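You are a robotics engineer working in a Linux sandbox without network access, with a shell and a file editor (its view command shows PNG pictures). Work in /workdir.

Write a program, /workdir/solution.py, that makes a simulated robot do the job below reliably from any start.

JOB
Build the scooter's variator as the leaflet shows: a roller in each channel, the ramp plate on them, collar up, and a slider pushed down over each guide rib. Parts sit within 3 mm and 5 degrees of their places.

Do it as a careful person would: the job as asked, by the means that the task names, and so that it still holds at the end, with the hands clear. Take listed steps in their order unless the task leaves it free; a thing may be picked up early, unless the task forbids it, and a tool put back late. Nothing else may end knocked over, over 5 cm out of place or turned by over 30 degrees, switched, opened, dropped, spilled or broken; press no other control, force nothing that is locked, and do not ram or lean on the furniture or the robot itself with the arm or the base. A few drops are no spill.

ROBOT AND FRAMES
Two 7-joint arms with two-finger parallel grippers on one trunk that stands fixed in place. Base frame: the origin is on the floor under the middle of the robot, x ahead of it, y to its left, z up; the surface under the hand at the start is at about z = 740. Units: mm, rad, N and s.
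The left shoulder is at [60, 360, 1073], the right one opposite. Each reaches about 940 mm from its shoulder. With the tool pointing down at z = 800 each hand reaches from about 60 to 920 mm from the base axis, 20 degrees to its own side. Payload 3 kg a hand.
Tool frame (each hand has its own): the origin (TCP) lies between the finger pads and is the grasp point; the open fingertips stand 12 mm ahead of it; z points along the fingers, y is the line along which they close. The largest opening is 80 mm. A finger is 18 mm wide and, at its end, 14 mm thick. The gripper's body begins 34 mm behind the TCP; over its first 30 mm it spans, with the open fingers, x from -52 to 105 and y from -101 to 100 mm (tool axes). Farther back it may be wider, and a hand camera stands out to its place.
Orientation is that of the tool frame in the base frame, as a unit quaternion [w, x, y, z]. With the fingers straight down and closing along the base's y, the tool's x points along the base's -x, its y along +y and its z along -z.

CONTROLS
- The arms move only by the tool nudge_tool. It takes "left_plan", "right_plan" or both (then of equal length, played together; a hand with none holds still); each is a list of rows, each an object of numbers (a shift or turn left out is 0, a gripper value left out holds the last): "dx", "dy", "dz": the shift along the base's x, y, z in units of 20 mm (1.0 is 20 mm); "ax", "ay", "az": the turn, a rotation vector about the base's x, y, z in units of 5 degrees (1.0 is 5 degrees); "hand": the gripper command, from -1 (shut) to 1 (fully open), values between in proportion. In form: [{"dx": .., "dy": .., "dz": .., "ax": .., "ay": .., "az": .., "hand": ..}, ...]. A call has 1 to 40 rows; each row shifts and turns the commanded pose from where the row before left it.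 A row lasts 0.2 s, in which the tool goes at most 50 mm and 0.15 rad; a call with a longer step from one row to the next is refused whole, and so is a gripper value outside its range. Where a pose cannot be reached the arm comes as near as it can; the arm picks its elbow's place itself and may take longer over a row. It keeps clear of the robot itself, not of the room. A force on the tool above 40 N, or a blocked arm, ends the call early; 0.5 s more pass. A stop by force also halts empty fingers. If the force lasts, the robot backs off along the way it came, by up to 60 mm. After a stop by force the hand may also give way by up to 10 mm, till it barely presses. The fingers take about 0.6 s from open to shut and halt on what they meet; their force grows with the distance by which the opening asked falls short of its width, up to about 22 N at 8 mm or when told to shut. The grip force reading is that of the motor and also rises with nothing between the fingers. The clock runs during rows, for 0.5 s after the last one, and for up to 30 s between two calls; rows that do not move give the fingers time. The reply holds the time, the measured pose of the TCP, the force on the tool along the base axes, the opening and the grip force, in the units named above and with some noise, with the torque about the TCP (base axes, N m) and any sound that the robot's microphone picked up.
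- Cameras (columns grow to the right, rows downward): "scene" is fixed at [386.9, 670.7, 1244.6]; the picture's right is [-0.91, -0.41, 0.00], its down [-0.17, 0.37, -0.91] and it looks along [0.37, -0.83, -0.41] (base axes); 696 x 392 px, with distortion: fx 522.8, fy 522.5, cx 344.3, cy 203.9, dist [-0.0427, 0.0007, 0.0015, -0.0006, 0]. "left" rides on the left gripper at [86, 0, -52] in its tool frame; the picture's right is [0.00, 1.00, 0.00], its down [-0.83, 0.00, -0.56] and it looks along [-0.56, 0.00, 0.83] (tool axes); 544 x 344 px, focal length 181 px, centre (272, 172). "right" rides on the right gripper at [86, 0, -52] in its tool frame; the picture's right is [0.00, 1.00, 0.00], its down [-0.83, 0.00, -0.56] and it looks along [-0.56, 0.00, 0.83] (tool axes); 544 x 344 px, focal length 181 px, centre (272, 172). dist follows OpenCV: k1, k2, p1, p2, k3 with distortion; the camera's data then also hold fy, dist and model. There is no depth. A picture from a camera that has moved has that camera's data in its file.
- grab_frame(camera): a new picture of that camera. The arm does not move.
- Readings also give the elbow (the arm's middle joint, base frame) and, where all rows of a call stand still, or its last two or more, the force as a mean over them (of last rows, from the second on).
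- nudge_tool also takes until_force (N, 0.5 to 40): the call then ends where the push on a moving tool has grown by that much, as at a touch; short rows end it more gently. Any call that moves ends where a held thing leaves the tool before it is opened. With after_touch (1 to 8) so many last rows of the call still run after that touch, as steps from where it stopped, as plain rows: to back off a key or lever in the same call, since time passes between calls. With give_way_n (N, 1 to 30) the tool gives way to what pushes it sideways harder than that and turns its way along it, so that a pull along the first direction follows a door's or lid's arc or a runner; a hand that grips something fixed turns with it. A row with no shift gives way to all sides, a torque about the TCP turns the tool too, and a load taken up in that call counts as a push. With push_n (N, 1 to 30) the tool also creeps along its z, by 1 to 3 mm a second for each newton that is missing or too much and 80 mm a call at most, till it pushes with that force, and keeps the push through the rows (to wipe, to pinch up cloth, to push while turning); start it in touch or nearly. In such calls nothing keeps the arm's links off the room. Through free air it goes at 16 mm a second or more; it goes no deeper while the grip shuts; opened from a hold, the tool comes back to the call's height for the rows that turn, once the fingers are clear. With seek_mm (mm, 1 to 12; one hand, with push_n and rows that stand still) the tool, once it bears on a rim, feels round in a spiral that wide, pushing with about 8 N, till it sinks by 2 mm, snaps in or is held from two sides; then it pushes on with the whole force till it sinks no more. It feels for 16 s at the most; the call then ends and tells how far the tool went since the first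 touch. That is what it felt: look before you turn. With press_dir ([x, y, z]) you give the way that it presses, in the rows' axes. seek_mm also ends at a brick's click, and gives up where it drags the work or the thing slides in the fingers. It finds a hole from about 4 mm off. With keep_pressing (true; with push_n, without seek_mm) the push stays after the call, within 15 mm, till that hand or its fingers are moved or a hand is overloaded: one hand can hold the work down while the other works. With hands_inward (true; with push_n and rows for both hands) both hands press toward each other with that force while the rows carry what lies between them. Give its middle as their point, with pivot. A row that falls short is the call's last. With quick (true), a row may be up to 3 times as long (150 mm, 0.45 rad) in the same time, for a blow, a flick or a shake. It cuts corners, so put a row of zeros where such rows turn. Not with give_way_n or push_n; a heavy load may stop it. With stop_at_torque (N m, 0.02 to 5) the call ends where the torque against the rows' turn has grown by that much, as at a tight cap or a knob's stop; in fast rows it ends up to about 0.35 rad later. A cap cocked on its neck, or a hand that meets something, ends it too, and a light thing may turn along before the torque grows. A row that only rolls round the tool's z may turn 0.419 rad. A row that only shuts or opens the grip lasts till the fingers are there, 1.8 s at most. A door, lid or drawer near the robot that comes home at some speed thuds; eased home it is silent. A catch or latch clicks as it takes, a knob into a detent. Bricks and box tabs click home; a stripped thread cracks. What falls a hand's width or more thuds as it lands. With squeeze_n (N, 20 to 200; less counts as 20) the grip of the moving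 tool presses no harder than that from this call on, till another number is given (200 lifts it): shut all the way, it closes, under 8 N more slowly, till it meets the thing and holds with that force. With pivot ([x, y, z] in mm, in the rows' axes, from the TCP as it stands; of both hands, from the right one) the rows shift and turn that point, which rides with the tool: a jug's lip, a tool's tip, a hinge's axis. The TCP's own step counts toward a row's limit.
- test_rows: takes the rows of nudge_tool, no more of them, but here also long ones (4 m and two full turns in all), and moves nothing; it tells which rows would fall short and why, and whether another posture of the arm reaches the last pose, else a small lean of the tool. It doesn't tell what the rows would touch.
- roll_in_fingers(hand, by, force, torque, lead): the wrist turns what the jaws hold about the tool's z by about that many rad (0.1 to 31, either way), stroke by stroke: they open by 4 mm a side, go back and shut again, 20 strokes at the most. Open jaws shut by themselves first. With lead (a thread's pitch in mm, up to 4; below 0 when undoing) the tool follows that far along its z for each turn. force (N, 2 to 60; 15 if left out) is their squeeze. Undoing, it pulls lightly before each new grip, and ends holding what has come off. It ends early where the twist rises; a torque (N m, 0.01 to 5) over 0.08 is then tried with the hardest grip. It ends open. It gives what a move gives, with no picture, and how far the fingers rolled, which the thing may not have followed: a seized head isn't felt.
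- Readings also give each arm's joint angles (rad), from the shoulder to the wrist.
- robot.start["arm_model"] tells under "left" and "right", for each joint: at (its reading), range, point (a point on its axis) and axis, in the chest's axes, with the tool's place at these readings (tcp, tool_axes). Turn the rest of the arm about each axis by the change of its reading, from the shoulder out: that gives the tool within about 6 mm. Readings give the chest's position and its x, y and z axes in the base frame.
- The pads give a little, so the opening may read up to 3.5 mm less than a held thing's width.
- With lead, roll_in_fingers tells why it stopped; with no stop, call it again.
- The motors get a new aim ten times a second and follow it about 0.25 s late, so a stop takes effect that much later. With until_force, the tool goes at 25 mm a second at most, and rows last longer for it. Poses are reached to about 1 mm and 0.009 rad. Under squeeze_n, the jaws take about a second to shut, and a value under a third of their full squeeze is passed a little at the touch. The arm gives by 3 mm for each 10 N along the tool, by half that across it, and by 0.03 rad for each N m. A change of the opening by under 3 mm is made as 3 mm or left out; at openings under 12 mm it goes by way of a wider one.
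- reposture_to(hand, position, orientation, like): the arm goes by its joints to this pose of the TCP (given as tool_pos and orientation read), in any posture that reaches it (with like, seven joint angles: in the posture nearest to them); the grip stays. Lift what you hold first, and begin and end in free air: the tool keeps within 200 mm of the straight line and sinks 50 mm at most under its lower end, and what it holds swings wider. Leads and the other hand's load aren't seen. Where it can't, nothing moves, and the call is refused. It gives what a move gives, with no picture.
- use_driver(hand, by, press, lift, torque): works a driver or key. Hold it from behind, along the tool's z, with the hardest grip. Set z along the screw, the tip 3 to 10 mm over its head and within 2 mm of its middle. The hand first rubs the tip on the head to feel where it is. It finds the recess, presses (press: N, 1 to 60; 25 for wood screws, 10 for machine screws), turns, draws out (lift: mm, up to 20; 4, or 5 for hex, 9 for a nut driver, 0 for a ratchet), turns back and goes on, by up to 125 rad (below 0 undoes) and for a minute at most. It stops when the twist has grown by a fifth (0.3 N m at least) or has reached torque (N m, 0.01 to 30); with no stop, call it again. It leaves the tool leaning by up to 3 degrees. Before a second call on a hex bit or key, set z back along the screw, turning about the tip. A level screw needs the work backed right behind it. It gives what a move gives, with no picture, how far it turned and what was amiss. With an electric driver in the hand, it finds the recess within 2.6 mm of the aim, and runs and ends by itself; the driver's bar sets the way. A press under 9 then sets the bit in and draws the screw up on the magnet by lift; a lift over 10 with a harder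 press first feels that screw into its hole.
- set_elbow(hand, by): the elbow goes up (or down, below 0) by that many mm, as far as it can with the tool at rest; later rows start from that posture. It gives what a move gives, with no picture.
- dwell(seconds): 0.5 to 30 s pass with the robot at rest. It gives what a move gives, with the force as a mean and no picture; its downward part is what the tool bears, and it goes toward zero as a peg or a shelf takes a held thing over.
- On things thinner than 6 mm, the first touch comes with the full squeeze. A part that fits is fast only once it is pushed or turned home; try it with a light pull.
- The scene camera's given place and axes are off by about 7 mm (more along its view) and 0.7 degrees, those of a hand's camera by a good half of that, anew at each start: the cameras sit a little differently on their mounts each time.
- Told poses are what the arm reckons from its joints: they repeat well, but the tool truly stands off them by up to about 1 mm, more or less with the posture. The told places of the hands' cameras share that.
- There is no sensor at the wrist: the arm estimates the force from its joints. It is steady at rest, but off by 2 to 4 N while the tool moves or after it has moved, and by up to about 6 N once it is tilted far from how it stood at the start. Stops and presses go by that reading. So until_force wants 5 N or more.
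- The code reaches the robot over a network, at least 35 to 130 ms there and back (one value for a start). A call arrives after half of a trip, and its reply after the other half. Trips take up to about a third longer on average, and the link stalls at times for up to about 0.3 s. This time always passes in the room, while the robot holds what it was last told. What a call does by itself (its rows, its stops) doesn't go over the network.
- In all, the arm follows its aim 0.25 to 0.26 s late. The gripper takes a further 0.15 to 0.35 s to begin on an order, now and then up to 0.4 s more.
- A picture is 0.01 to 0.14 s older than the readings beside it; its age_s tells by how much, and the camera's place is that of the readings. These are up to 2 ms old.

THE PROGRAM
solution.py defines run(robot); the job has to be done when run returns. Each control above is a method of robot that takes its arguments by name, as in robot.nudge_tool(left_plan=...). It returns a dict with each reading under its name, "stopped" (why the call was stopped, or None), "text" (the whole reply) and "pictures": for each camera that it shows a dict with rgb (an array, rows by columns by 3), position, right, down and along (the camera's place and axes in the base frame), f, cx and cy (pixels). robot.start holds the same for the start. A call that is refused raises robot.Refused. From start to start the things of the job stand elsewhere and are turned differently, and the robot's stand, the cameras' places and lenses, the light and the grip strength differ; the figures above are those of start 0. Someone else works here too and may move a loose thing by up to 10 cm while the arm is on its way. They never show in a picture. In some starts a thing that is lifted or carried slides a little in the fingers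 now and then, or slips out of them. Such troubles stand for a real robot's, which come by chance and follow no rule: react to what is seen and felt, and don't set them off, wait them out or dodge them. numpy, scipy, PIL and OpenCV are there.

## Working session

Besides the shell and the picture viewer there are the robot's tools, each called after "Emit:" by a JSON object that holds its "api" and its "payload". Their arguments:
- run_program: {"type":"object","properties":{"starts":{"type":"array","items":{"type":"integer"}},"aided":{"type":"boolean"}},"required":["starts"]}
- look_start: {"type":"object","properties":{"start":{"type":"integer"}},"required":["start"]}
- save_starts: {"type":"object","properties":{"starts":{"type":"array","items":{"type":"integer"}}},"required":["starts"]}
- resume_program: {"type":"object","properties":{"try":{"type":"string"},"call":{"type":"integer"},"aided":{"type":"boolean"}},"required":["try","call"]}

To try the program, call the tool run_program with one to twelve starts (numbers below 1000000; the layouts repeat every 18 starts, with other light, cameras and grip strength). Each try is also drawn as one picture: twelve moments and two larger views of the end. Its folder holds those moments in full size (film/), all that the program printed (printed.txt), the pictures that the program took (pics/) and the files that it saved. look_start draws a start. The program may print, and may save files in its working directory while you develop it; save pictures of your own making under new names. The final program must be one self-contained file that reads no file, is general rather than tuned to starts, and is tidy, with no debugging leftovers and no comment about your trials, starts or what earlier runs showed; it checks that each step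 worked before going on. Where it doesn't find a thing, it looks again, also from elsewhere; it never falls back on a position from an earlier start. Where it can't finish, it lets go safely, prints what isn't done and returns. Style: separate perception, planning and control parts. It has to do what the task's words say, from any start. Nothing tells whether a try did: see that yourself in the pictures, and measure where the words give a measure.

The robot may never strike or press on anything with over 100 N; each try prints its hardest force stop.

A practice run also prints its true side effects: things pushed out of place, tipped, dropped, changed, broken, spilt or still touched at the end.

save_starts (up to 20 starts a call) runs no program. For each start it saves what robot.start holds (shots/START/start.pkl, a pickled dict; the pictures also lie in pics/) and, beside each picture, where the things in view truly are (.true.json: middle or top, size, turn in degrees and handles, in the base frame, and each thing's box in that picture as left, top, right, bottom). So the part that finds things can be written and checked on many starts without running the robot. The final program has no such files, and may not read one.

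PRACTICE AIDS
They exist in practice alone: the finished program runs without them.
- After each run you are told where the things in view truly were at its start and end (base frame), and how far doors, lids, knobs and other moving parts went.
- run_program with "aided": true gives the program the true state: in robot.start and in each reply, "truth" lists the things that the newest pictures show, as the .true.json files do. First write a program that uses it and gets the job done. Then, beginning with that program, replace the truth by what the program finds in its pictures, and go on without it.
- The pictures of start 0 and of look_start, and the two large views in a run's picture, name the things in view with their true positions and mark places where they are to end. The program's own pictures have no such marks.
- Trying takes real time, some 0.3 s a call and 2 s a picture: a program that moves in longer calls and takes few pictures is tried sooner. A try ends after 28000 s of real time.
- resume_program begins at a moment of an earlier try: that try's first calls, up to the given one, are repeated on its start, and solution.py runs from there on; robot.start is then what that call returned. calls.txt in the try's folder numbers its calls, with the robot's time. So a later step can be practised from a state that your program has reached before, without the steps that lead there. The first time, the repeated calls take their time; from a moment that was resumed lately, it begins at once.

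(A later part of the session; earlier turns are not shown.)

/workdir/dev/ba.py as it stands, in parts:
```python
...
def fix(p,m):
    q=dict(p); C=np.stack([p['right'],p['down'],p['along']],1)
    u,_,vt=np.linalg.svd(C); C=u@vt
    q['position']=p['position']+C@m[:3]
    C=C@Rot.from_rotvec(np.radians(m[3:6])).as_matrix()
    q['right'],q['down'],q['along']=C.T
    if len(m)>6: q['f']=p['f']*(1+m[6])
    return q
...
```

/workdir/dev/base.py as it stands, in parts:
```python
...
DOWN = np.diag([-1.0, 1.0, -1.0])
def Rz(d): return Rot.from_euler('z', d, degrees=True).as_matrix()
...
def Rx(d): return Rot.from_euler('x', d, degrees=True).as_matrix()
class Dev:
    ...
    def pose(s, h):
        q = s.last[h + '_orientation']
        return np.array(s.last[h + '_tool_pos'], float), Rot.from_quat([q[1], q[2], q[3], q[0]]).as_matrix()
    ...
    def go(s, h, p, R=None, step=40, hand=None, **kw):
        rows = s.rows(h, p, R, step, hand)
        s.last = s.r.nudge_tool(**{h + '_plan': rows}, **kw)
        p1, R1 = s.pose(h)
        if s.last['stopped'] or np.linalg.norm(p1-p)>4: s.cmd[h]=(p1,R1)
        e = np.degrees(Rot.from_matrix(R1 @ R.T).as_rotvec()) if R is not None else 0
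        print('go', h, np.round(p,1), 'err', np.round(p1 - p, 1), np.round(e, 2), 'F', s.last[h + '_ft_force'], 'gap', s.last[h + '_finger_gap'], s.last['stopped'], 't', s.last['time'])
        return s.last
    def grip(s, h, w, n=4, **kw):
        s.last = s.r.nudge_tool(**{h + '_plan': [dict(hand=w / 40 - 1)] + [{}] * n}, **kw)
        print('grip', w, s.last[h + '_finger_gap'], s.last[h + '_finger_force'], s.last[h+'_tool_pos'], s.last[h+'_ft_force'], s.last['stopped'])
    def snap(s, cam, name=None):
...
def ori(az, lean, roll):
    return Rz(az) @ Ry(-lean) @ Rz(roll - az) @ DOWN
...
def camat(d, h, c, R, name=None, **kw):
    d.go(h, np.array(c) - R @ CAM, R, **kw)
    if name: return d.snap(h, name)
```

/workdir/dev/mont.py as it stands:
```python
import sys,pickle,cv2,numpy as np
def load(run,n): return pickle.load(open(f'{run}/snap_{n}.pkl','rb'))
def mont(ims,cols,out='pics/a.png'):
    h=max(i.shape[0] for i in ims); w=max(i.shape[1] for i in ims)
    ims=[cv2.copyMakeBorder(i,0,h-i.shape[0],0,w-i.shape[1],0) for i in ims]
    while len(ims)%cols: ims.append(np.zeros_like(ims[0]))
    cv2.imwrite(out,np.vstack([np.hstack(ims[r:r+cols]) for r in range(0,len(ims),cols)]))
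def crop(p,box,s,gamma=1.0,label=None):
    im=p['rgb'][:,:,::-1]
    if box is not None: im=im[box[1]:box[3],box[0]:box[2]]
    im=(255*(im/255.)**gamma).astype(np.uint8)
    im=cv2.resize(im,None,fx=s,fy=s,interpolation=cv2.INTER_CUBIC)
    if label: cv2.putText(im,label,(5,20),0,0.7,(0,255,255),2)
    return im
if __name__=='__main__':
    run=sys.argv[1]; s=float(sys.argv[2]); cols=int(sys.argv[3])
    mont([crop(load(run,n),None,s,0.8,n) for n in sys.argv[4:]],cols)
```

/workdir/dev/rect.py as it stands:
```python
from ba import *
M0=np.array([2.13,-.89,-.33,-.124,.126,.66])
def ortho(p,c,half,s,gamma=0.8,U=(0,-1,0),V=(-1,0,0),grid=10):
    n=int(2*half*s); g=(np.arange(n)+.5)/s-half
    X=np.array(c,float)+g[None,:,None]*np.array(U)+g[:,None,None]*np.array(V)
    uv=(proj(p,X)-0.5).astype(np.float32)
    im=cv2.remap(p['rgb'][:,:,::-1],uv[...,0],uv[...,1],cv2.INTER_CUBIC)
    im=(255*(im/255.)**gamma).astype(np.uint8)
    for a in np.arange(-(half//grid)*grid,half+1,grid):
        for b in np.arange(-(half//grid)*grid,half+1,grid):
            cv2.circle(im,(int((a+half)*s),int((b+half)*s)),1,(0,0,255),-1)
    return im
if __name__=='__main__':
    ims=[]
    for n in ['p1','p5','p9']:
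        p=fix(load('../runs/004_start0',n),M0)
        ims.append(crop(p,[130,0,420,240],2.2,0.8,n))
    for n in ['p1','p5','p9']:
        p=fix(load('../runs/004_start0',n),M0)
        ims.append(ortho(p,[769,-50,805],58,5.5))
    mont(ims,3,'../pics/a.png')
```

View /workdir/pics/a.png

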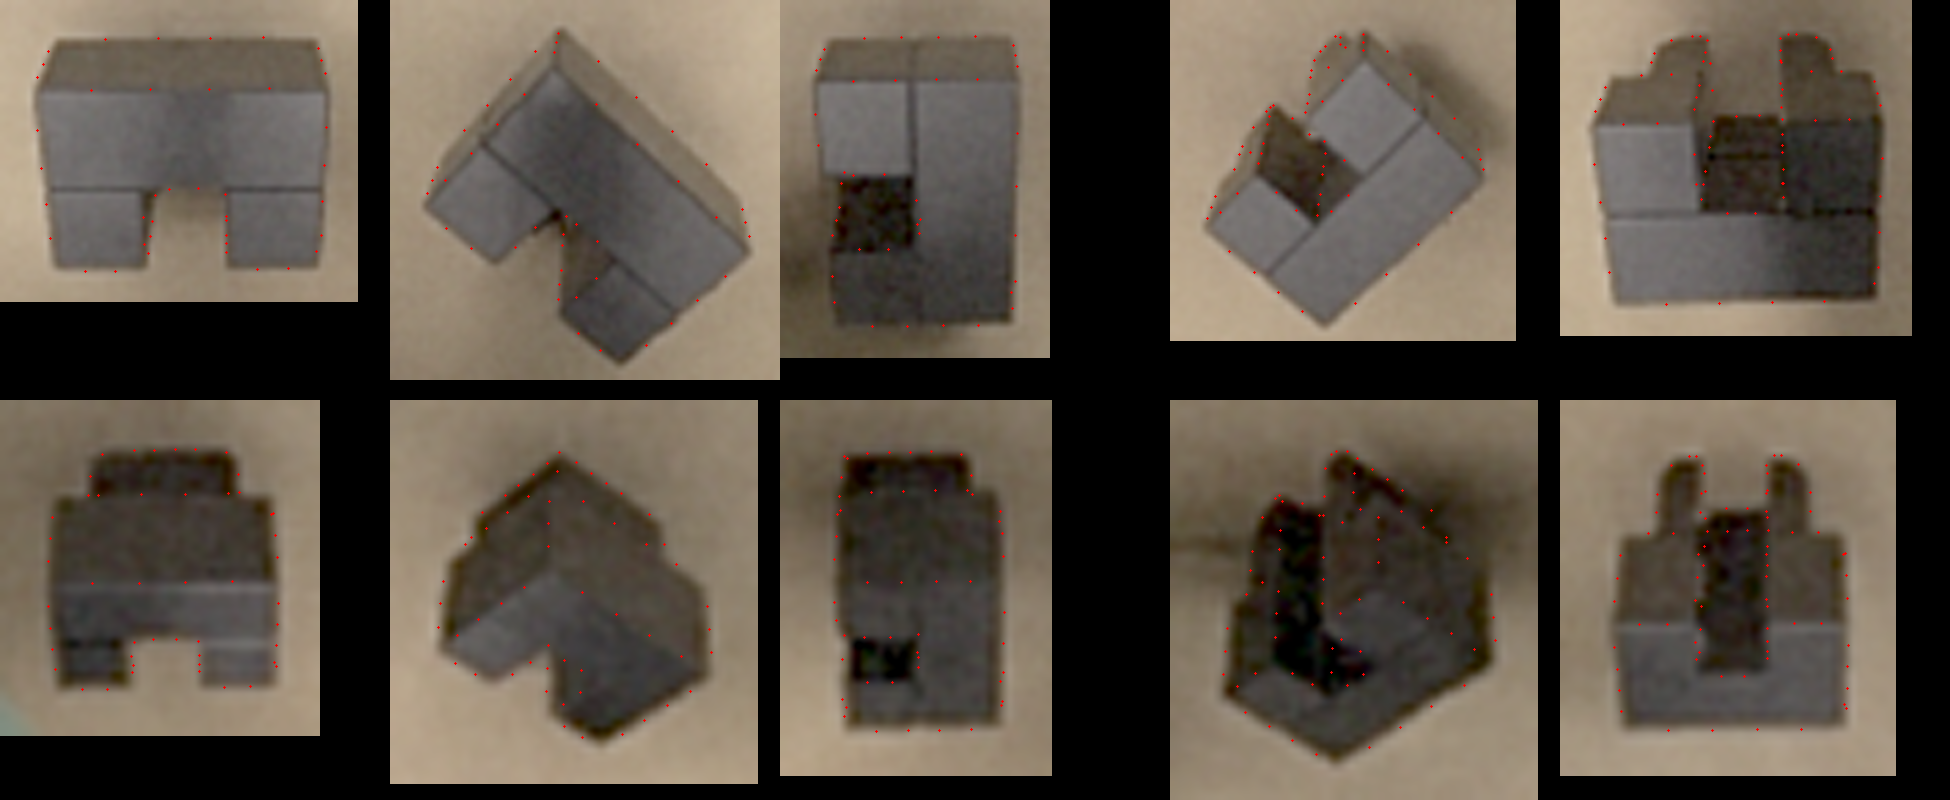

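```bash
cd /workdir; cat > dev/e4.py <<'EOF'
def run(robot):
    d = Dev(robot)
    h='right'
    d.go('right',[600,-250,1050],ori(0,0,-90))
    RL=Rx(-90)@Rz(90)@DOWN   # z -> -y
    print(RL.round(2))
    d.go('left',[600,150,960],Rz(90)@DOWN)
    d.go('left',[600,50,930],RL,hand=20)
    def both(n):
        p=d.snap('right',n); p['other']=d.pose('left'); p['ogap']=d.last['left_finger_gap']; pickle.dump(p,open(f'snap_{n}.pkl','wb'))
    camat(d,h,[600,-20,1010],ori(0,0,-90))
    camat(d,h,[600,40,1000],ori(0,0,-90)); both('x')
    camat(d,h,[600,-100,1050],ori(0,0,-90))
    R=ori(90,34,90)
    d.go(h,[600,-200,1050],ori(0,0,0))
    d.go(h,[600,-150,1050],ori(0,0,90))
    camat(d,h,[600,-110,1000],ori(90,20,90)); both('a')
    d.go(h,[600,-200,1050],ori(0,0,0))
    d.go(h,[600,-200,1050],ori(0,0,-90))
    d.go('left',[600,50,930],Rx(-90)@DOWN)
    camat(d,h,[600,40,1000],ori(0,0,-90)); both('y')
    camat(d,h,[600,0,1170],ori(0,0,-90))
    camat(d,h,[570,70,1170],ori(0,0,0)); both('b')
    d.go(h,[600,-250,1100],ori(0,0,0))
    d.go('left',[650,150,900],DOWN)
    d.go('left',[650,150,810],DOWN)
    for g in (80,40,20,8,0):
        d.grip('left',g); d.snap('left',f'g{g}')
    d.go('left',[600,250,1000],DOWN)
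EOF
cat dev/base.py dev/e4.py > solution.py
```

```text
(no output)
```

Emit:
{"api": "run_program", "payload": {"starts": [0]}}

```text
start 0: the program ran to its end; ended at 68 s after 42 calls; force stops 0; side effects: none; picture: runs/005_start0/film.png
truly, at the start (base frame, mm): roller weight middle [799.0, 155.0, 768.0], turned -90.0 degrees; roller weight middle [799.0, 100.0, 768.0], turned -90.0 degrees; roller weight middle [799.0, 45.0, 768.0], turned -90.0 degrees; roller weight middle [719.0, 155.0, 768.0], turned -90.0 degrees; roller weight middle [719.0, 100.0, 768.0], turned -90.0 degrees; roller weight middle [719.0, 45.0, 768.0], turned -90.0 degrees; ramp plate middle [804.0, -215.0, 771.0], turned -50.0 degrees; guide slider middle [762.0, 84.0, 762.0], turned 179.0 degrees; guide slider middle [860.0, -117.0, 762.0], turned 4.0 degrees; guide slider middle [620.0, -4.0, 762.0], turned -111.0 degrees; variator pulley middle [769.0, -50.0, 799.0], turned -90.0 degrees; variator board middle [744.0, -50.0, 780.0], turned -90.0 degrees
truly, at the end (base frame, mm): roller weight middle [799.0, 155.0, 768.0], turned -90.0 degrees; roller weight middle [799.0, 100.0, 768.0], turned -90.0 degrees; roller weight middle [799.0, 45.0, 768.0], turned -90.0 degrees; roller weight middle [719.0, 155.0, 768.0], turned -90.0 degrees; roller weight middle [719.0, 100.0, 768.0], turned -90.0 degrees; roller weight middle [719.0, 45.0, 768.0], turned -90.0 degrees; ramp plate middle [804.0, -215.0, 771.0], turned -50.0 degrees; guide slider middle [762.0, 84.0, 762.0], turned 179.0 degrees; guide slider middle [860.0, -117.0, 762.0], turned 4.0 degrees; guide slider middle [620.0, -4.0, 762.0], turned -111.0 degrees; variator pulley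 middle [769.0, -50.0, 799.0], turned -90.0 degrees; variator board middle [744.0, -50.0, 780.0], turned -90.0 degrees
go right [ 600 -250 1050] err [-0.7  1.   0.9] [ 0.08 -0.08  0.08] F [-0.9, -2.3, 1.6] gap 79.9 None t 3.2
[[-0. -1.  0.]
 [-0.  0. -1.]
 [ 1. -0. -0.]]
go left [600 150 960] err [0.2 0.1 0.3] [-0.08  0.08  0.16] F [1.2, -0.3, -1.0] gap 79.9 None t 6.3
go left [600  50 930] err [-0.4 -0.4  0.4] [-0.  0.  0.] F [6.6, 1.4, 0.3] gap 20.4 None t 9.5
go right [ 600. -106.  958.] err [-0.7  0.8  0.4] [ 0.  0. -0.] F [-0.9, -0.9, 0.8] gap 79.9 None t 11.1
go right [600. -46. 948.] err [-0.2 -0.3  0.8] [ 0.16  0.16 -0.08] F [1.4, -2.2, 0.2] gap 79.9 None t 12.1
go right [ 600. -186.  998.] err [-0.9  0.4  0.8] [0.16 0.   0.08] F [-0.2, 0.7, 1.4] gap 79.9 None t 14.6
go right [ 600 -200 1050] err [-0.8  0.4  0.7] [ 0.   -0.23  0.11] F [-0.6, -1.7, 1.2] gap 79.9 None t 17.8
go right [ 600 -150 1050] err [-0.4 -0.3  0.2] [-0.24  0.08 -0.08] F [-0.2, -1.7, 1.4] gap 79.9 None t 21.1
go right [600.  -11.4 980.5] err [-0.8 -0.9  0.7] [-0.46  0.    0.  ] F [-0.4, -0.5, 1.9] gap 79.9 None t 22.4
go right [ 600 -200 1050] err [-1.  -0.4 -0.1] [-0.11  0.   -0.46] F [-0.6, -1.2, 1.4] gap 79.9 None t 26.8
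go right [ 600 -200 1050] err [-0.5 -0.4 -0.1] [ 0.24  0.08 -0.16] F [-1.2, -1.9, 0.9] gap 79.9 None t 30.1
go left [600  50 930] err [-0.2 -0.6  0.2] [-0.16  0.    0.  ] F [2.2, 2.0, -1.2] gap 20.4 None t 33.4
go right [600. -46. 948.] err [-0.6  0.2  0. ] [-0.    0.16 -0.08] F [-1.7, 1.1, -0.1] gap 79.9 None t 35.0
go right [ 600.  -86. 1118.] err [-0.5 -0.5  0.1] [ 0.16  0.   -0.08] F [-0.3, -1.2, 1.0] gap 79.9 None t 37.8
go right [ 656.   70. 1118.] err [-0.8 -0.9 -0.3] [-0.23  0.23 -0.11] F [-0.9, -0.5, 1.0] gap 79.9 None t 41.2
go right [ 600 -250 1100] err [-0.7 -0.4 -0.3] [-0.11  0.23 -0.23] F [1.3, -0.6, 0.2] gap 79.9 None t 45.5
go left [650 150 900] err [-0.6 -0.1  0.4] [-0.11  0.23  0.11] F [1.0, 0.0, -2.1] gap 20.4 None t 48.7
go left [650 150 810] err [-0.6 -0.5  0.9] [0.11 0.   0.  ] F [1.4, -0.6, 0.3] gap 20.4 None t 49.8
grip 80 79.7 0.0 [649.2, 149.4, 810.5] [0.7, -0.2, -0.6] None
grip 40 39.8 0.2 [649.2, 149.4, 810.5] [0.8, -0.1, -0.6] None
grip 20 19.7 0.1 [649.2, 149.4, 810.5] [0.8, -0.2, -0.6] None
grip 8 7.7 0.0 [649.2, 149.4, 810.5] [0.8, -0.1, -0.7] None
grip 0 0.0 17.5 [649.2, 149.3, 810.5] [0.8, -0.1, -0.6] None
go left [ 600  250 1000] err [ 0.  -1.4  0.7] [0.11 0.   0.  ] F [0.4, -0.5, -1.1] gap 0.0 None t 68.3
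```

```bash
cd /workdir; python3 dev/mont.py runs/005_start0 1.7 2 x y a b g40 g8
```

```text
(no output)
```

View /workdir/pics/a.png

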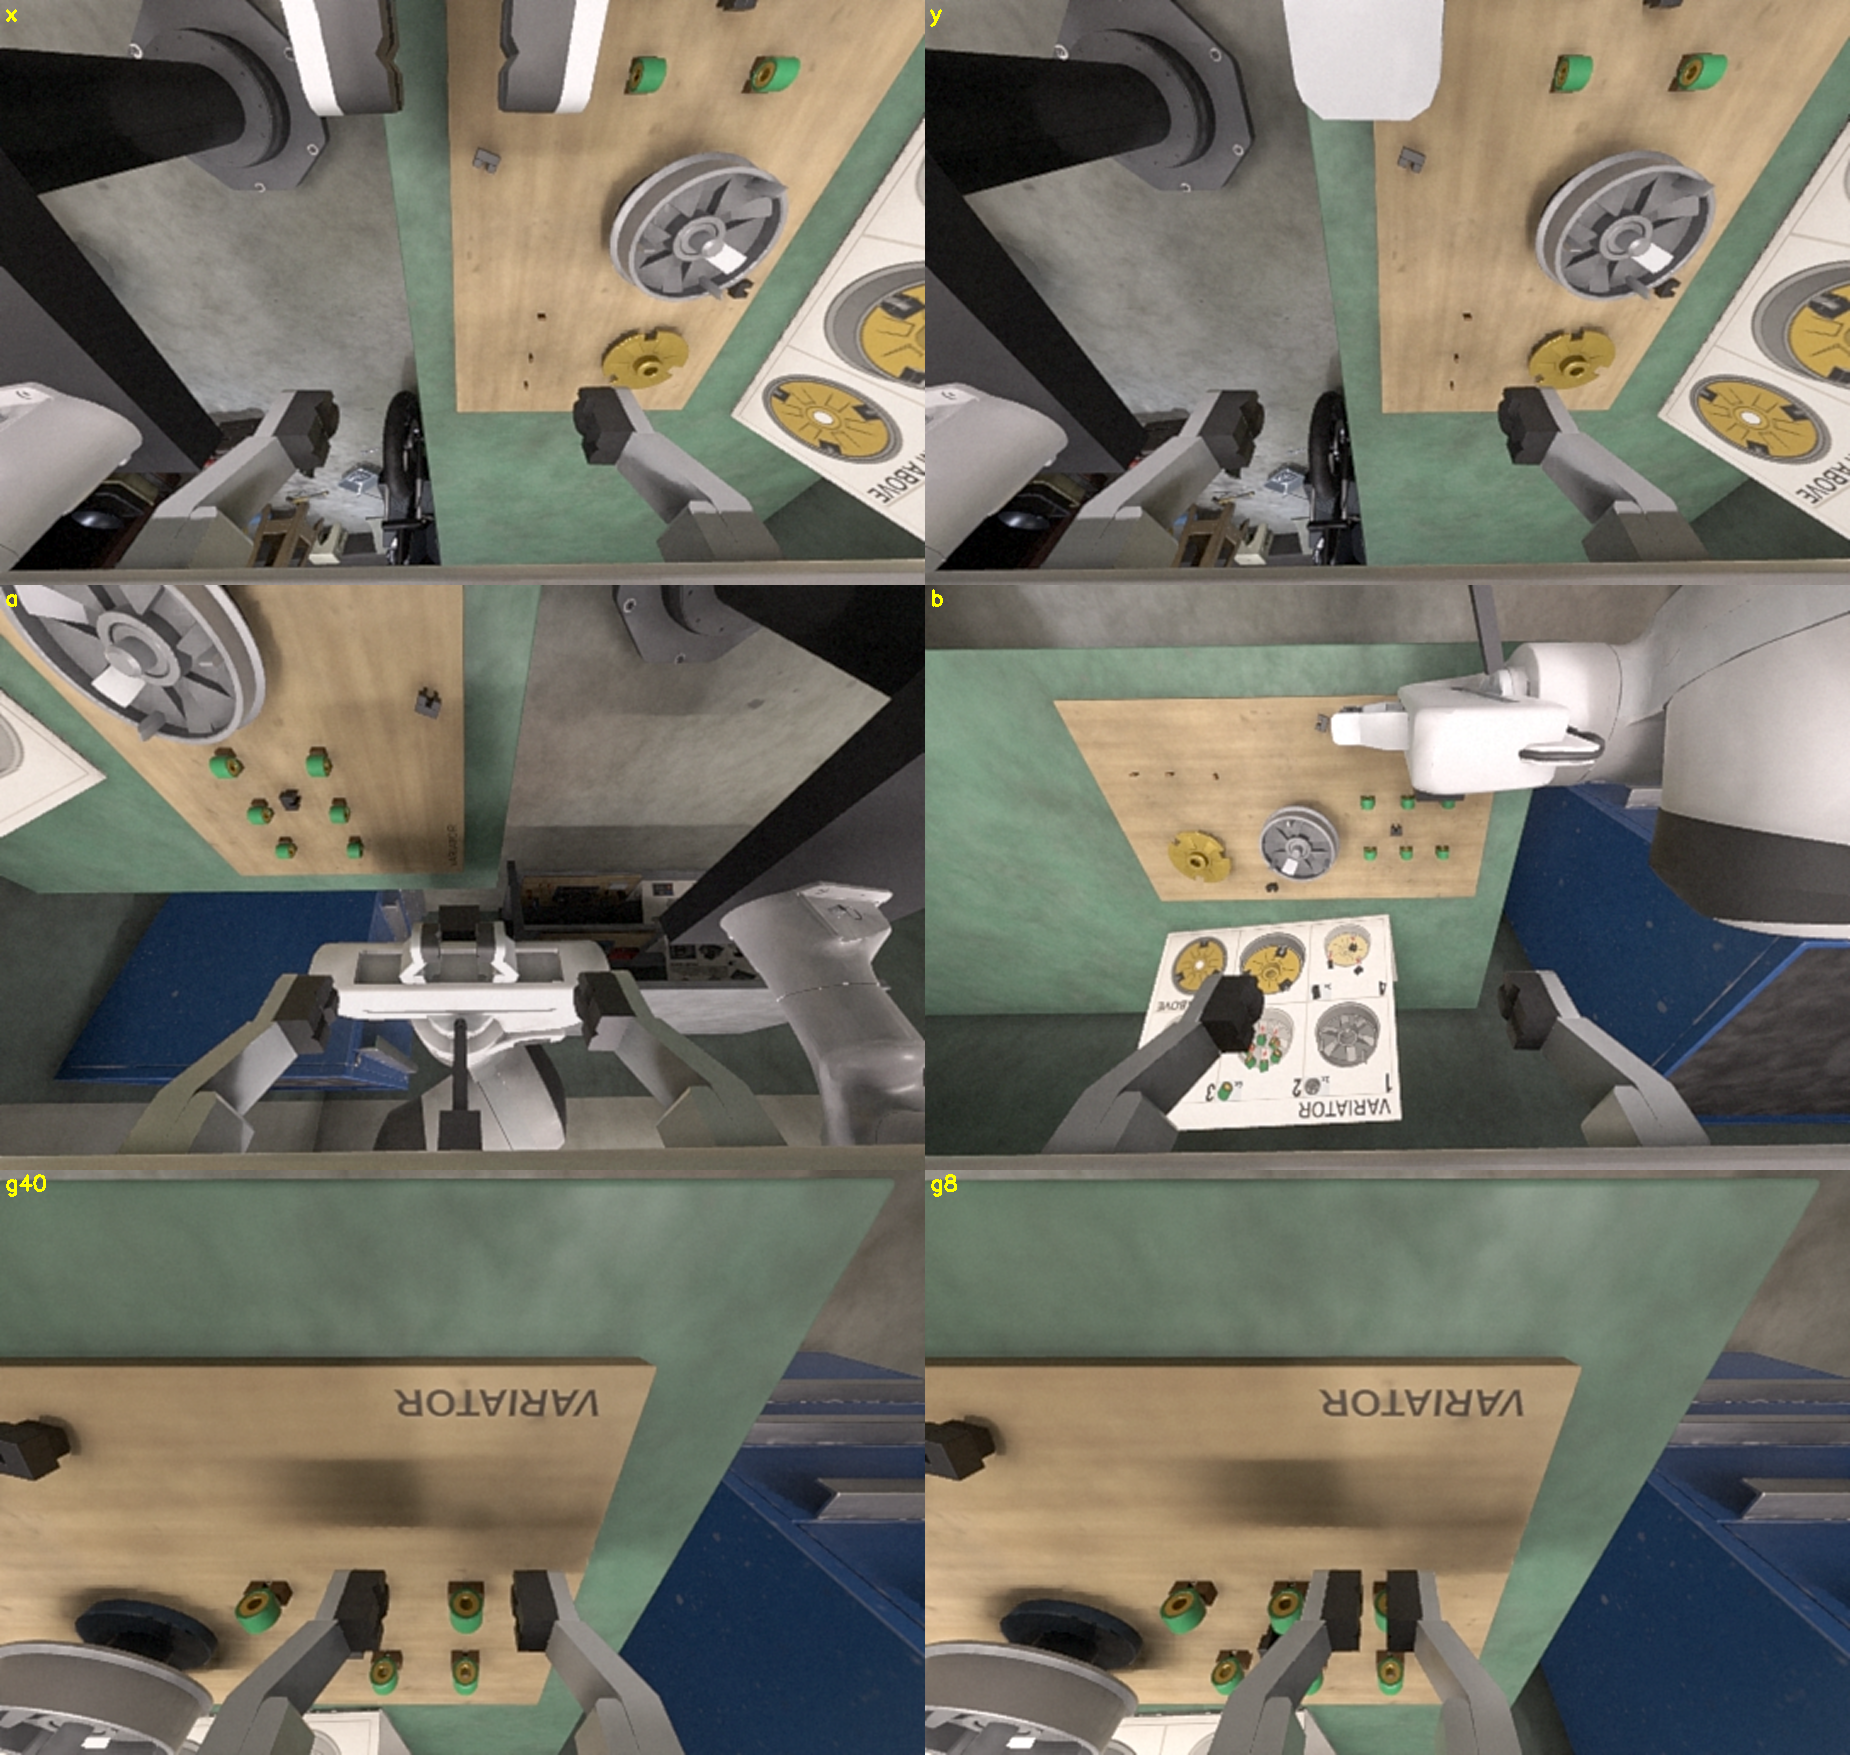

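```bash
cd /workdir/dev; cat > t.py <<'EOF'
from rect import *
M1=np.array([2.25,-.3,-1.6,.05,.17,.58])
ims=[]
p=fix(load('../runs/005_start0','x'),M1); t,R=p['other']; print(t,p['ogap'])
ims.append(ortho(p,t+R@[8.7,0,0],30,10,U=R[:,1],V=R[:,2],grid=5))
p=fix(load('../runs/005_start0','y'),M1); t,R=p['other']; s=np.sign(R[2,1])
ims.append(ortho(p,t+R@[0,s*22,0],30,10,U=R[:,0],V=R[:,2],grid=5))
p=load('../runs/005_start0','g20'); t,R=p['pose']
ims.append(ortho(p,t+R@[8.7,0,-10],30,10,U=R[:,1],V=R[:,2],grid=5))
p=fix(load('../runs/005_start0','b'),M1); t,R=p['other']
ims.append(ortho(p,t+R@[0,0,-60],100,3,U=R[:,0],V=R[:,2],grid=20))
p=fix(load('../runs/005_start0','a'),M1); t,R=p['other']
ims.append(ortho(p,t+R@[0,0,-34],120,2.5,U=R[:,1],V=R[:,0],grid=20))
import pickle
s=pickle.load(open('../shots/12/start.pkl','rb')); p=s['pictures']['scene']
ims.append(ortho(p,np.array(s['left_tool_pos'])+[-20,0,60],120,2.5,.6,U=(-1,0,0),V=(0,0,-1),grid=20))
mont(ims,3,'../pics/a.png')
EOF
python3 t.py
```

```text
[599.4  49.5 929.9] 20.4
```

View /workdir/pics/a.png

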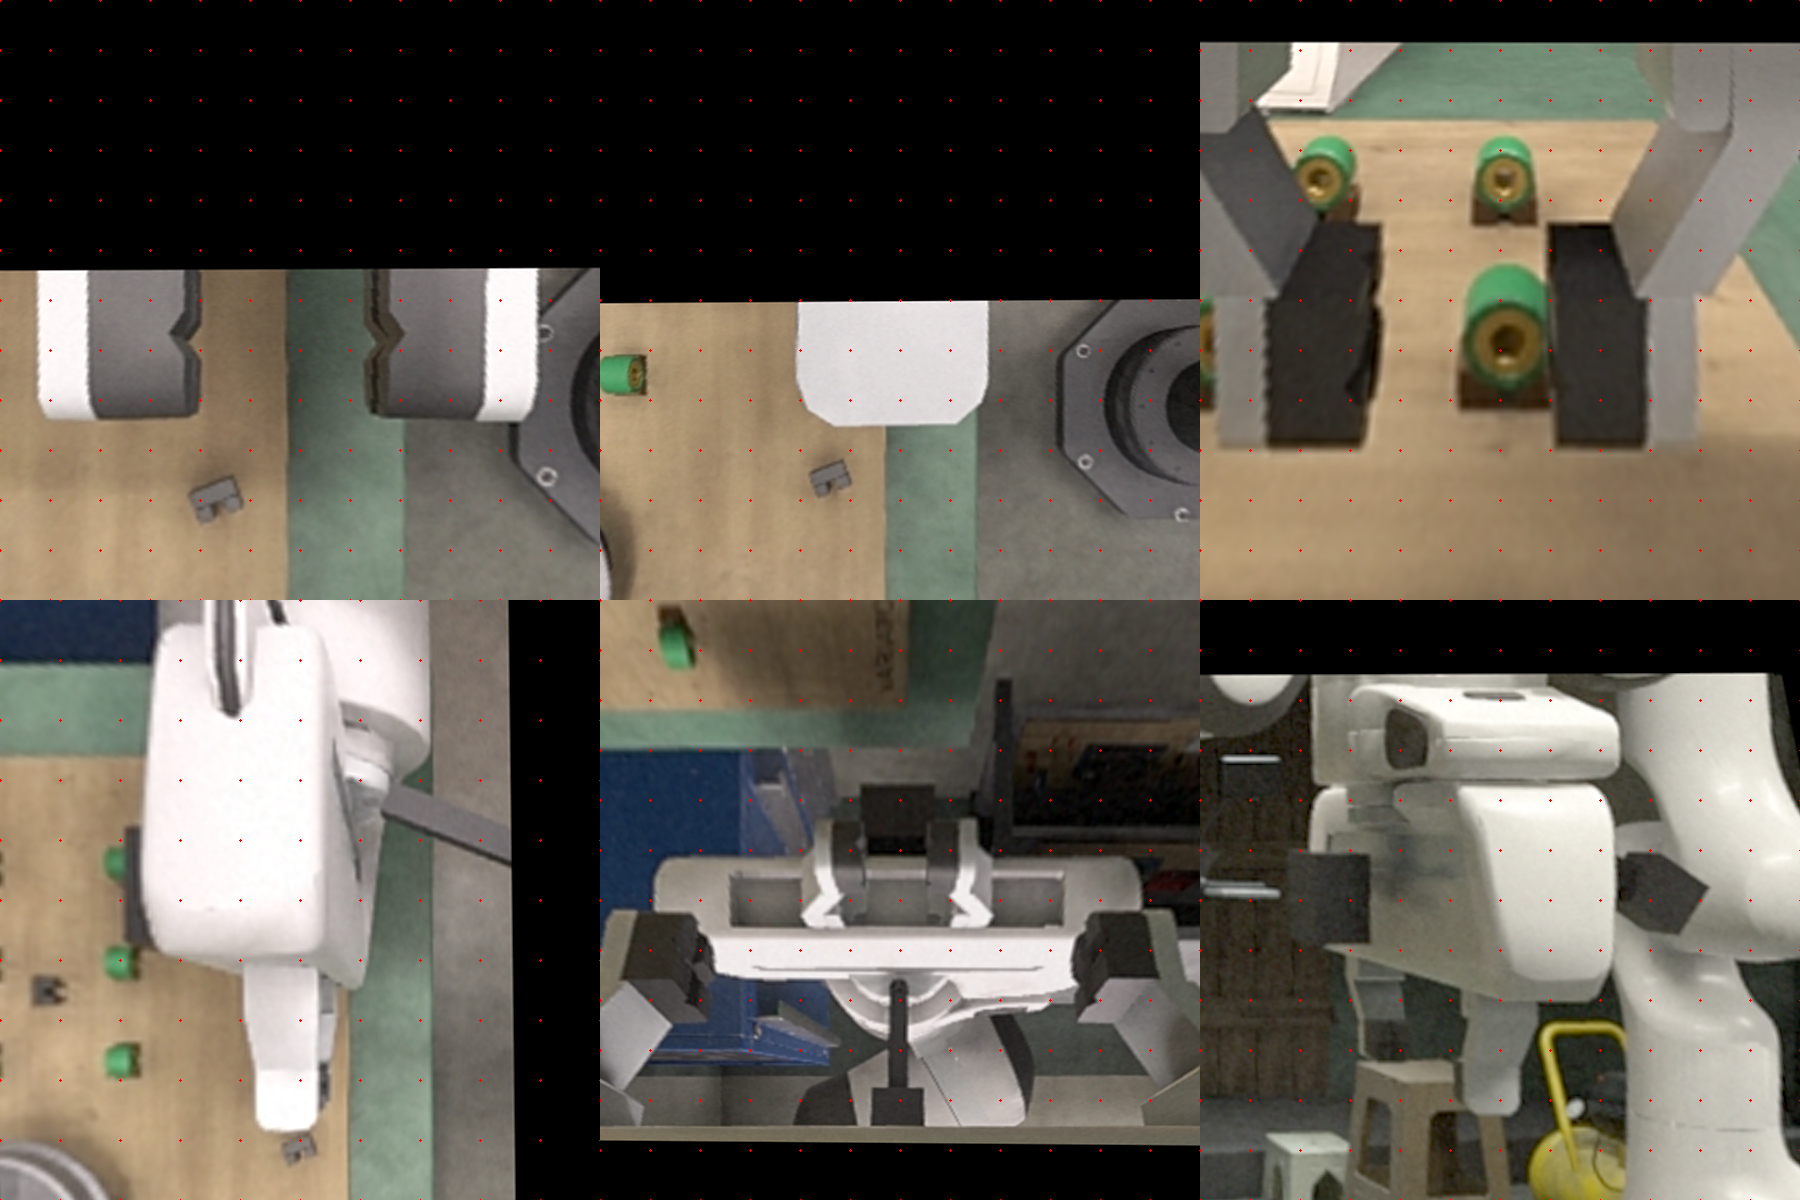

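```bash
cd /workdir/dev; cat > t.py <<'EOF'
from rect import *
V=[load('../runs/004_start0',n) for n in [f'p{i}' for i in range(14)]+[f'q{i}' for i in range(8)]]
m={'rgb':np.mean([v['rgb'] for v in V],0).astype(np.uint8)}
ims=[crop(m,[60,215,220,344],5.5,.7),crop(m,[320,215,480,344],5.5,.7)]
ims+=[crop(load('../runs/005_start0','g40'),[110,215,270,344],5.5,.7),crop(load('../runs/005_start0','g20'),[250,215,410,344],5.5,.7)]
mont(ims,2,'../pics/a.png')
EOF
python3 t.py
```

```text
(no output)
```

View /workdir/pics/a.png

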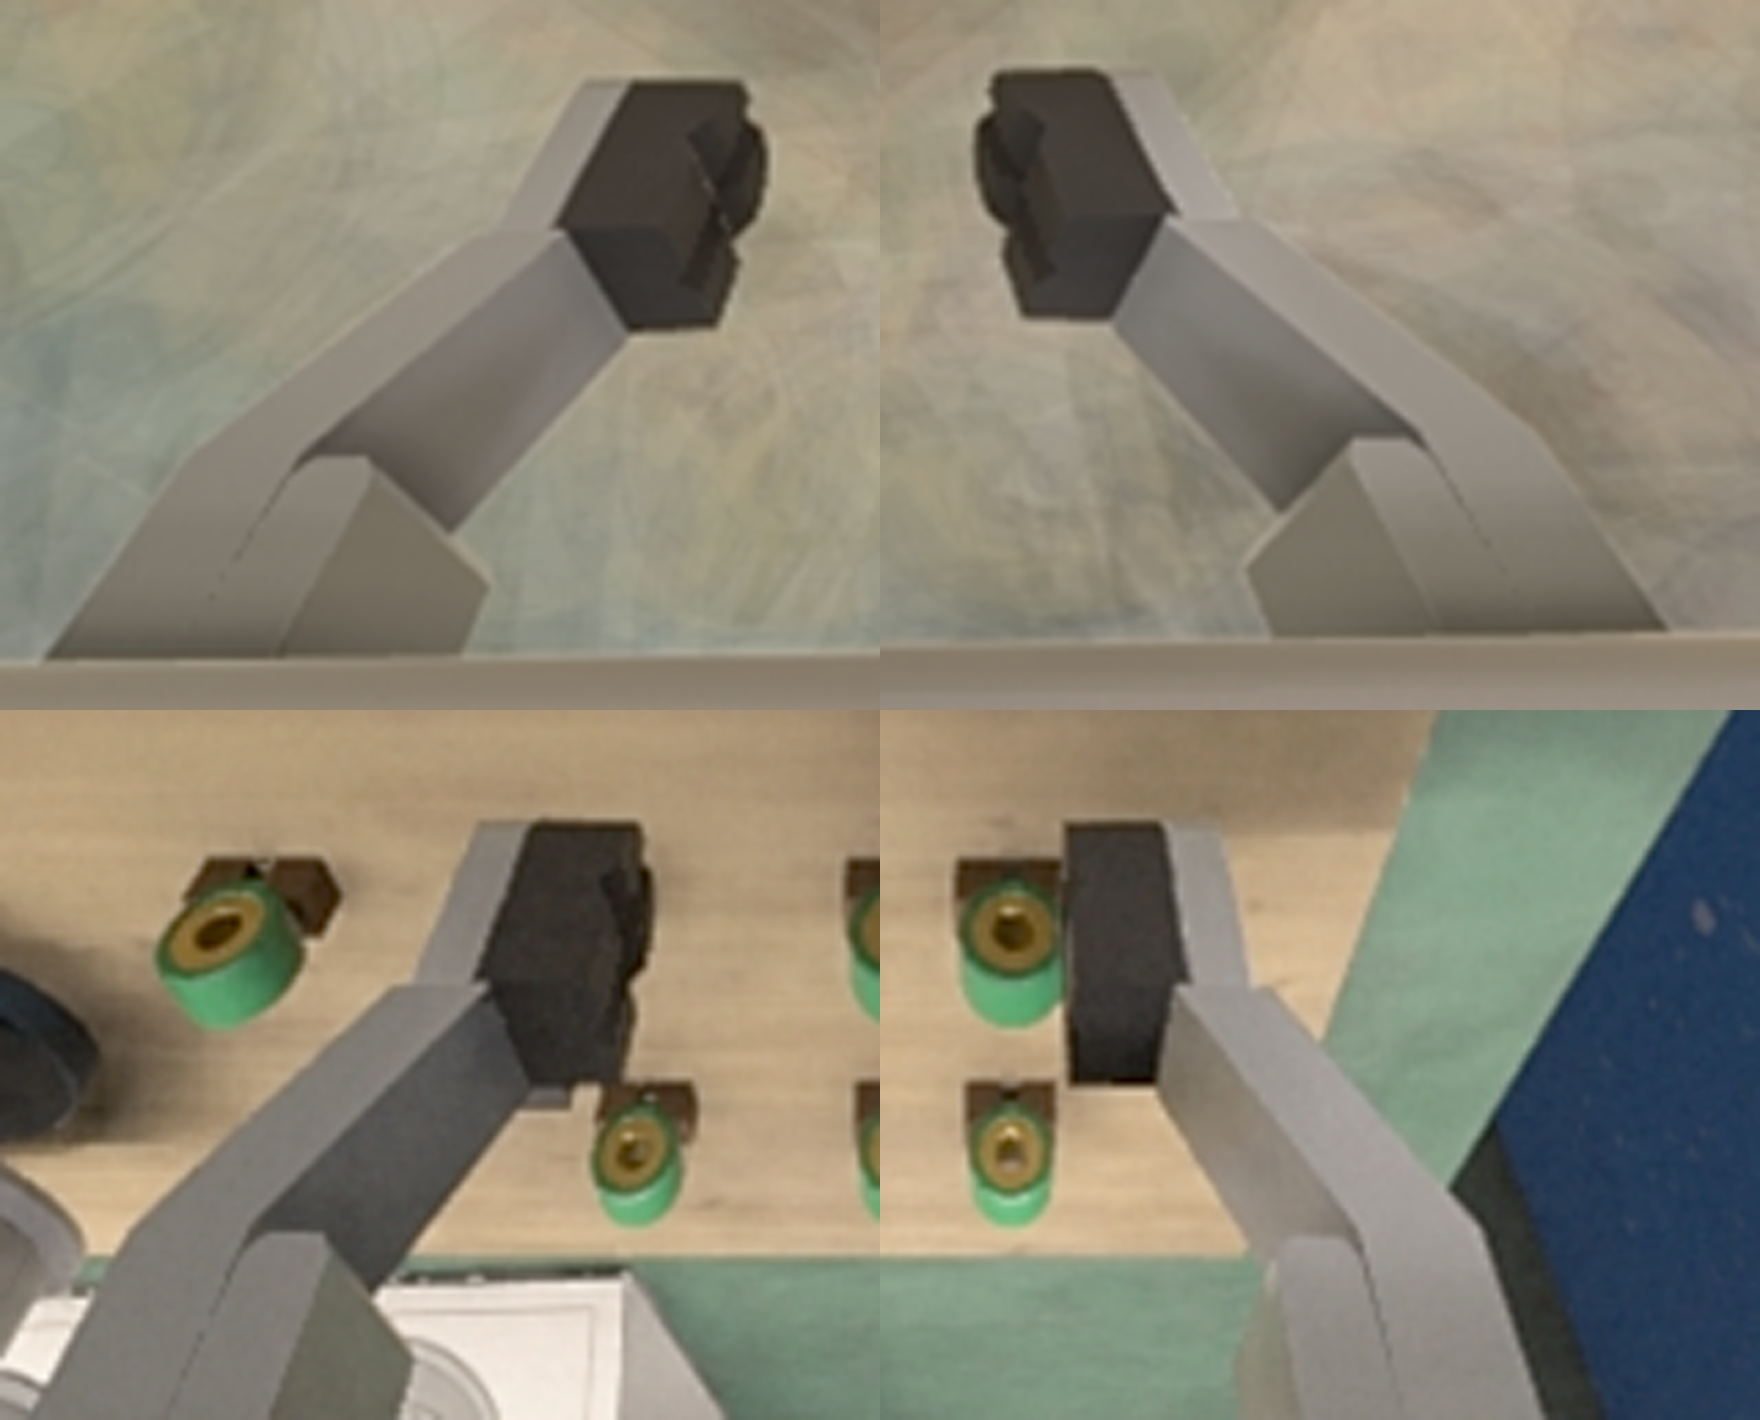

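```bash
cd /workdir/dev; cat > fitf.py <<'EOF'
from efit import *
M1=np.array([2.25,-.3,-1.6,.05,.17,.58])
a=np.array([-.5633,0,.8263]); 
def nominal(rgb): return dict(rgb=rgb,position=np.array([86.5,0,-52.2]),along=a,right=np.array([0,1.,0]),down=np.cross(a,[0,1.,0]),f=180.7,cx=272.,cy=172.)
V=[load('../runs/004_start0',n) for n in [f'p{i}' for i in range(14)]+[f'q{i}' for i in range(8)]]
mean=np.mean([v['rgb'] for v in V],0).astype(np.uint8)
q=fix(nominal(mean),M1)
def bp(u,v,x,side):
    r=ray(q,[(60 if side<0 else 320)+u/5.5,215+v/5.5]); X=q['position']+r*(x-q['position'][0])/r[0]
    return np.round([x,abs(X[1])-40,X[2]],1)
for nm,x,l,r in [('padtip_o',8.3,(632,80),(1105,70)),('padtip_i',8.3,(742,82),(995,72)),('shelltip',8.3,(588,79),(1155,73)),('shellback',8.7,(500,225),(1238,215)),('padback',8.7,(557,222),(1175,212)),('padfar_o',-8.7,(630,332),(1112,320)),('padfar_i',-8.7,(718,328),(1025,318)),('arm0',8.9,(485,232),(1252,222)),('arm1',10.4,(182,463),(1537,435)),('arm2',10.4,(45,660),(1668,630)),('inner1',-10.2,(450,535),(1283,512)),('cr0',8.9,(565,230),(1172,220)),('cr1',10.4,(305,452),(1420,440)),('b0',-10.4,(490,588),(1246,570)),('b1',-10.4,(462,655),(1272,635)),('bt',10.4,(365,457),(1352,440)),('bc',10.4,(278,655),(1440,632))]:
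    print(nm,bp(*l,x,-1),bp(r[0]-880,r[1],x,1))
import json
for i in range(18):
    s=pickle.load(open(f'../shots/{i}/start.pkl','rb'))
    print([ (np.round(s['pictures'][h]['position']-s[h+'_tool_pos'],1).tolist(),s['pictures'][h]['f'],np.round(s['pictures'][h]['along'],4).tolist()) for h in ('left','right')])
EOF
python3 fitf.py
```

```text
padtip_o [8.3 9.6 9.6] [8.3 9.8 9.4]
padtip_i [ 8.3 -1.2  9.2] [ 8.3 -0.9  9.3]
shelltip [ 8.3 14.   9.7] [ 8.3 14.5  9. ]
shellback [ 8.7 14.1 -5.5] [ 8.7 14.5 -5.9]
padback [ 8.7  9.4 -5.3] [ 8.7  9.4 -5.6]
padfar_o [-8.7  8.4 -5.8] [-8.7  8.7 -5.8]
padfar_i [-8.7  0.2 -5.5] [-8.7  0.6 -5.5]
arm0 [ 8.9 14.8 -6.2] [ 8.9 15.3 -6.7]
arm1 [ 10.4  25.2 -23.6] [ 10.4  25.5 -23.3]
arm2 [ 10.4  25.1 -33.8] [ 10.4  25.3 -33.7]
inner1 [-10.2  16.9 -21.1] [-10.2  17.1 -20.6]
cr0 [ 8.9  8.2 -6.1] [ 8.9  8.7 -6.4]
cr1 [ 10.4  17.3 -23. ] [ 10.4  17.2 -23.5]
b0 [-10.4  11.8 -24.5] [-10.4  12.  -24.4]
b1 [-10.4  11.7 -28.6] [-10.4  11.9 -28.5]
bt [ 10.4  12.9 -23.3] [ 10.4  12.6 -23.4]
bc [ 10.4  11.3 -33.7] [ 10.4  11.5 -33.7]
[([-86.8, -0.2, 52.8], 180.7, [0.5638, -0.0006, -0.8259]), ([-85.3, 0.1, 52.5], 180.7, [0.563, -0.001, -0.8264])]
[([-86.5, 0.3, 52.6], 180.7, [0.5611, 0.0002, -0.8278]), ([-85.5, -0.8, 52.1], 180.7, [0.5615, 0.0001, -0.8275])]
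[([-86.6, 0.3, 52.5], 180.7, [0.5606, 0.0002, -0.8281]), ([-86.0, -0.7, 52.4], 180.7, [0.5608, -0.0011, -0.8279])]
[([-86.5, 0.1, 52.2], 180.7, [0.5627, 0.0002, -0.8267]), ([-86.9, -0.4, 52.3], 180.7, [0.5613, 0.0001, -0.8276])]
[([-86.5, 0.3, 52.3], 180.7, [0.5612, -0.0015, -0.8277]), ([-87.5, -0.1, 52.2], 180.7, [0.5608, -0.0012, -0.828])]
[([-86.4, -0.3, 52.5], 180.7, [0.5633, -0.0002, -0.8262]), ([-85.8, -0.7, 52.2], 180.7, [0.563, -0.0019, -0.8264])]
[([-86.6, 0.2, 52.7], 180.7, [0.561, -0.0013, -0.8278]), ([-86.9, -1.9, 52.4], 180.7, [0.5611, 0.0028, -0.8277])]
[([-86.4, 0.3, 52.5], 180.7, [0.5625, -0.0009, -0.8268]), ([-85.1, 0.3, 52.1], 180.7, [0.5633, -0.001, -0.8263])]
[([-86.1, -0.1, 52.6], 180.7, [0.5632, 0.0008, -0.8263]), ([-87.6, 0.8, 52.8], 180.7, [0.5619, -0.0006, -0.8272])]
[([-86.3, 0.1, 52.6], 180.7, [0.5607, -0.0005, -0.8281]), ([-87.0, -0.4, 52.3], 180.7, [0.5603, -0.0006, -0.8284])]
[([-86.4, -0.1, 52.4], 180.7, [0.5626, -0.0002, -0.8266]), ([-87.0, -1.0, 52.1], 180.7, [0.564, 0.0009, -0.8258])]
[([-86.5, 0.1, 52.4], 180.7, [0.5605, -0.001, -0.8281]), ([-86.8, -0.6, 52.1], 180.7, [0.5604, 0.0001, -0.8283])]
[([-86.0, -0.1, 52.7], 180.7, [0.5623, 0.0005, -0.8269]), ([-87.4, -0.2, 52.2], 180.7, [0.5625, 0.0004, -0.8268])]
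[([-86.3, -0.2, 52.7], 180.7, [0.5613, -0.0014, -0.8276]), ([-86.4, 1.1, 52.2], 180.7, [0.5609, -0.002, -0.8279])]
[([-86.1, 0.0, 52.7], 180.7, [0.5626, 0.0001, -0.8268]), ([-86.9, 0.9, 52.0], 180.7, [0.5639, -0.0003, -0.8259])]
[([-86.2, 0.2, 52.7], 180.7, [0.5611, 0.0009, -0.8278]), ([-86.6, -1.3, 52.2], 180.7, [0.5632, 0.0012, -0.8263])]
[([-86.3, 0.1, 52.3], 180.7, [0.5648, -0.0012, -0.8253]), ([-87.5, -0.4, 52.3], 180.7, [0.5644, 0.0006, -0.8255])]
[([-86.4, 0.1, 53.0], 180.7, [0.5614, -0.0005, -0.8275]), ([-87.8, -0.6, 52.1], 180.7, [0.5626, -0.0004, -0.8267])]
```

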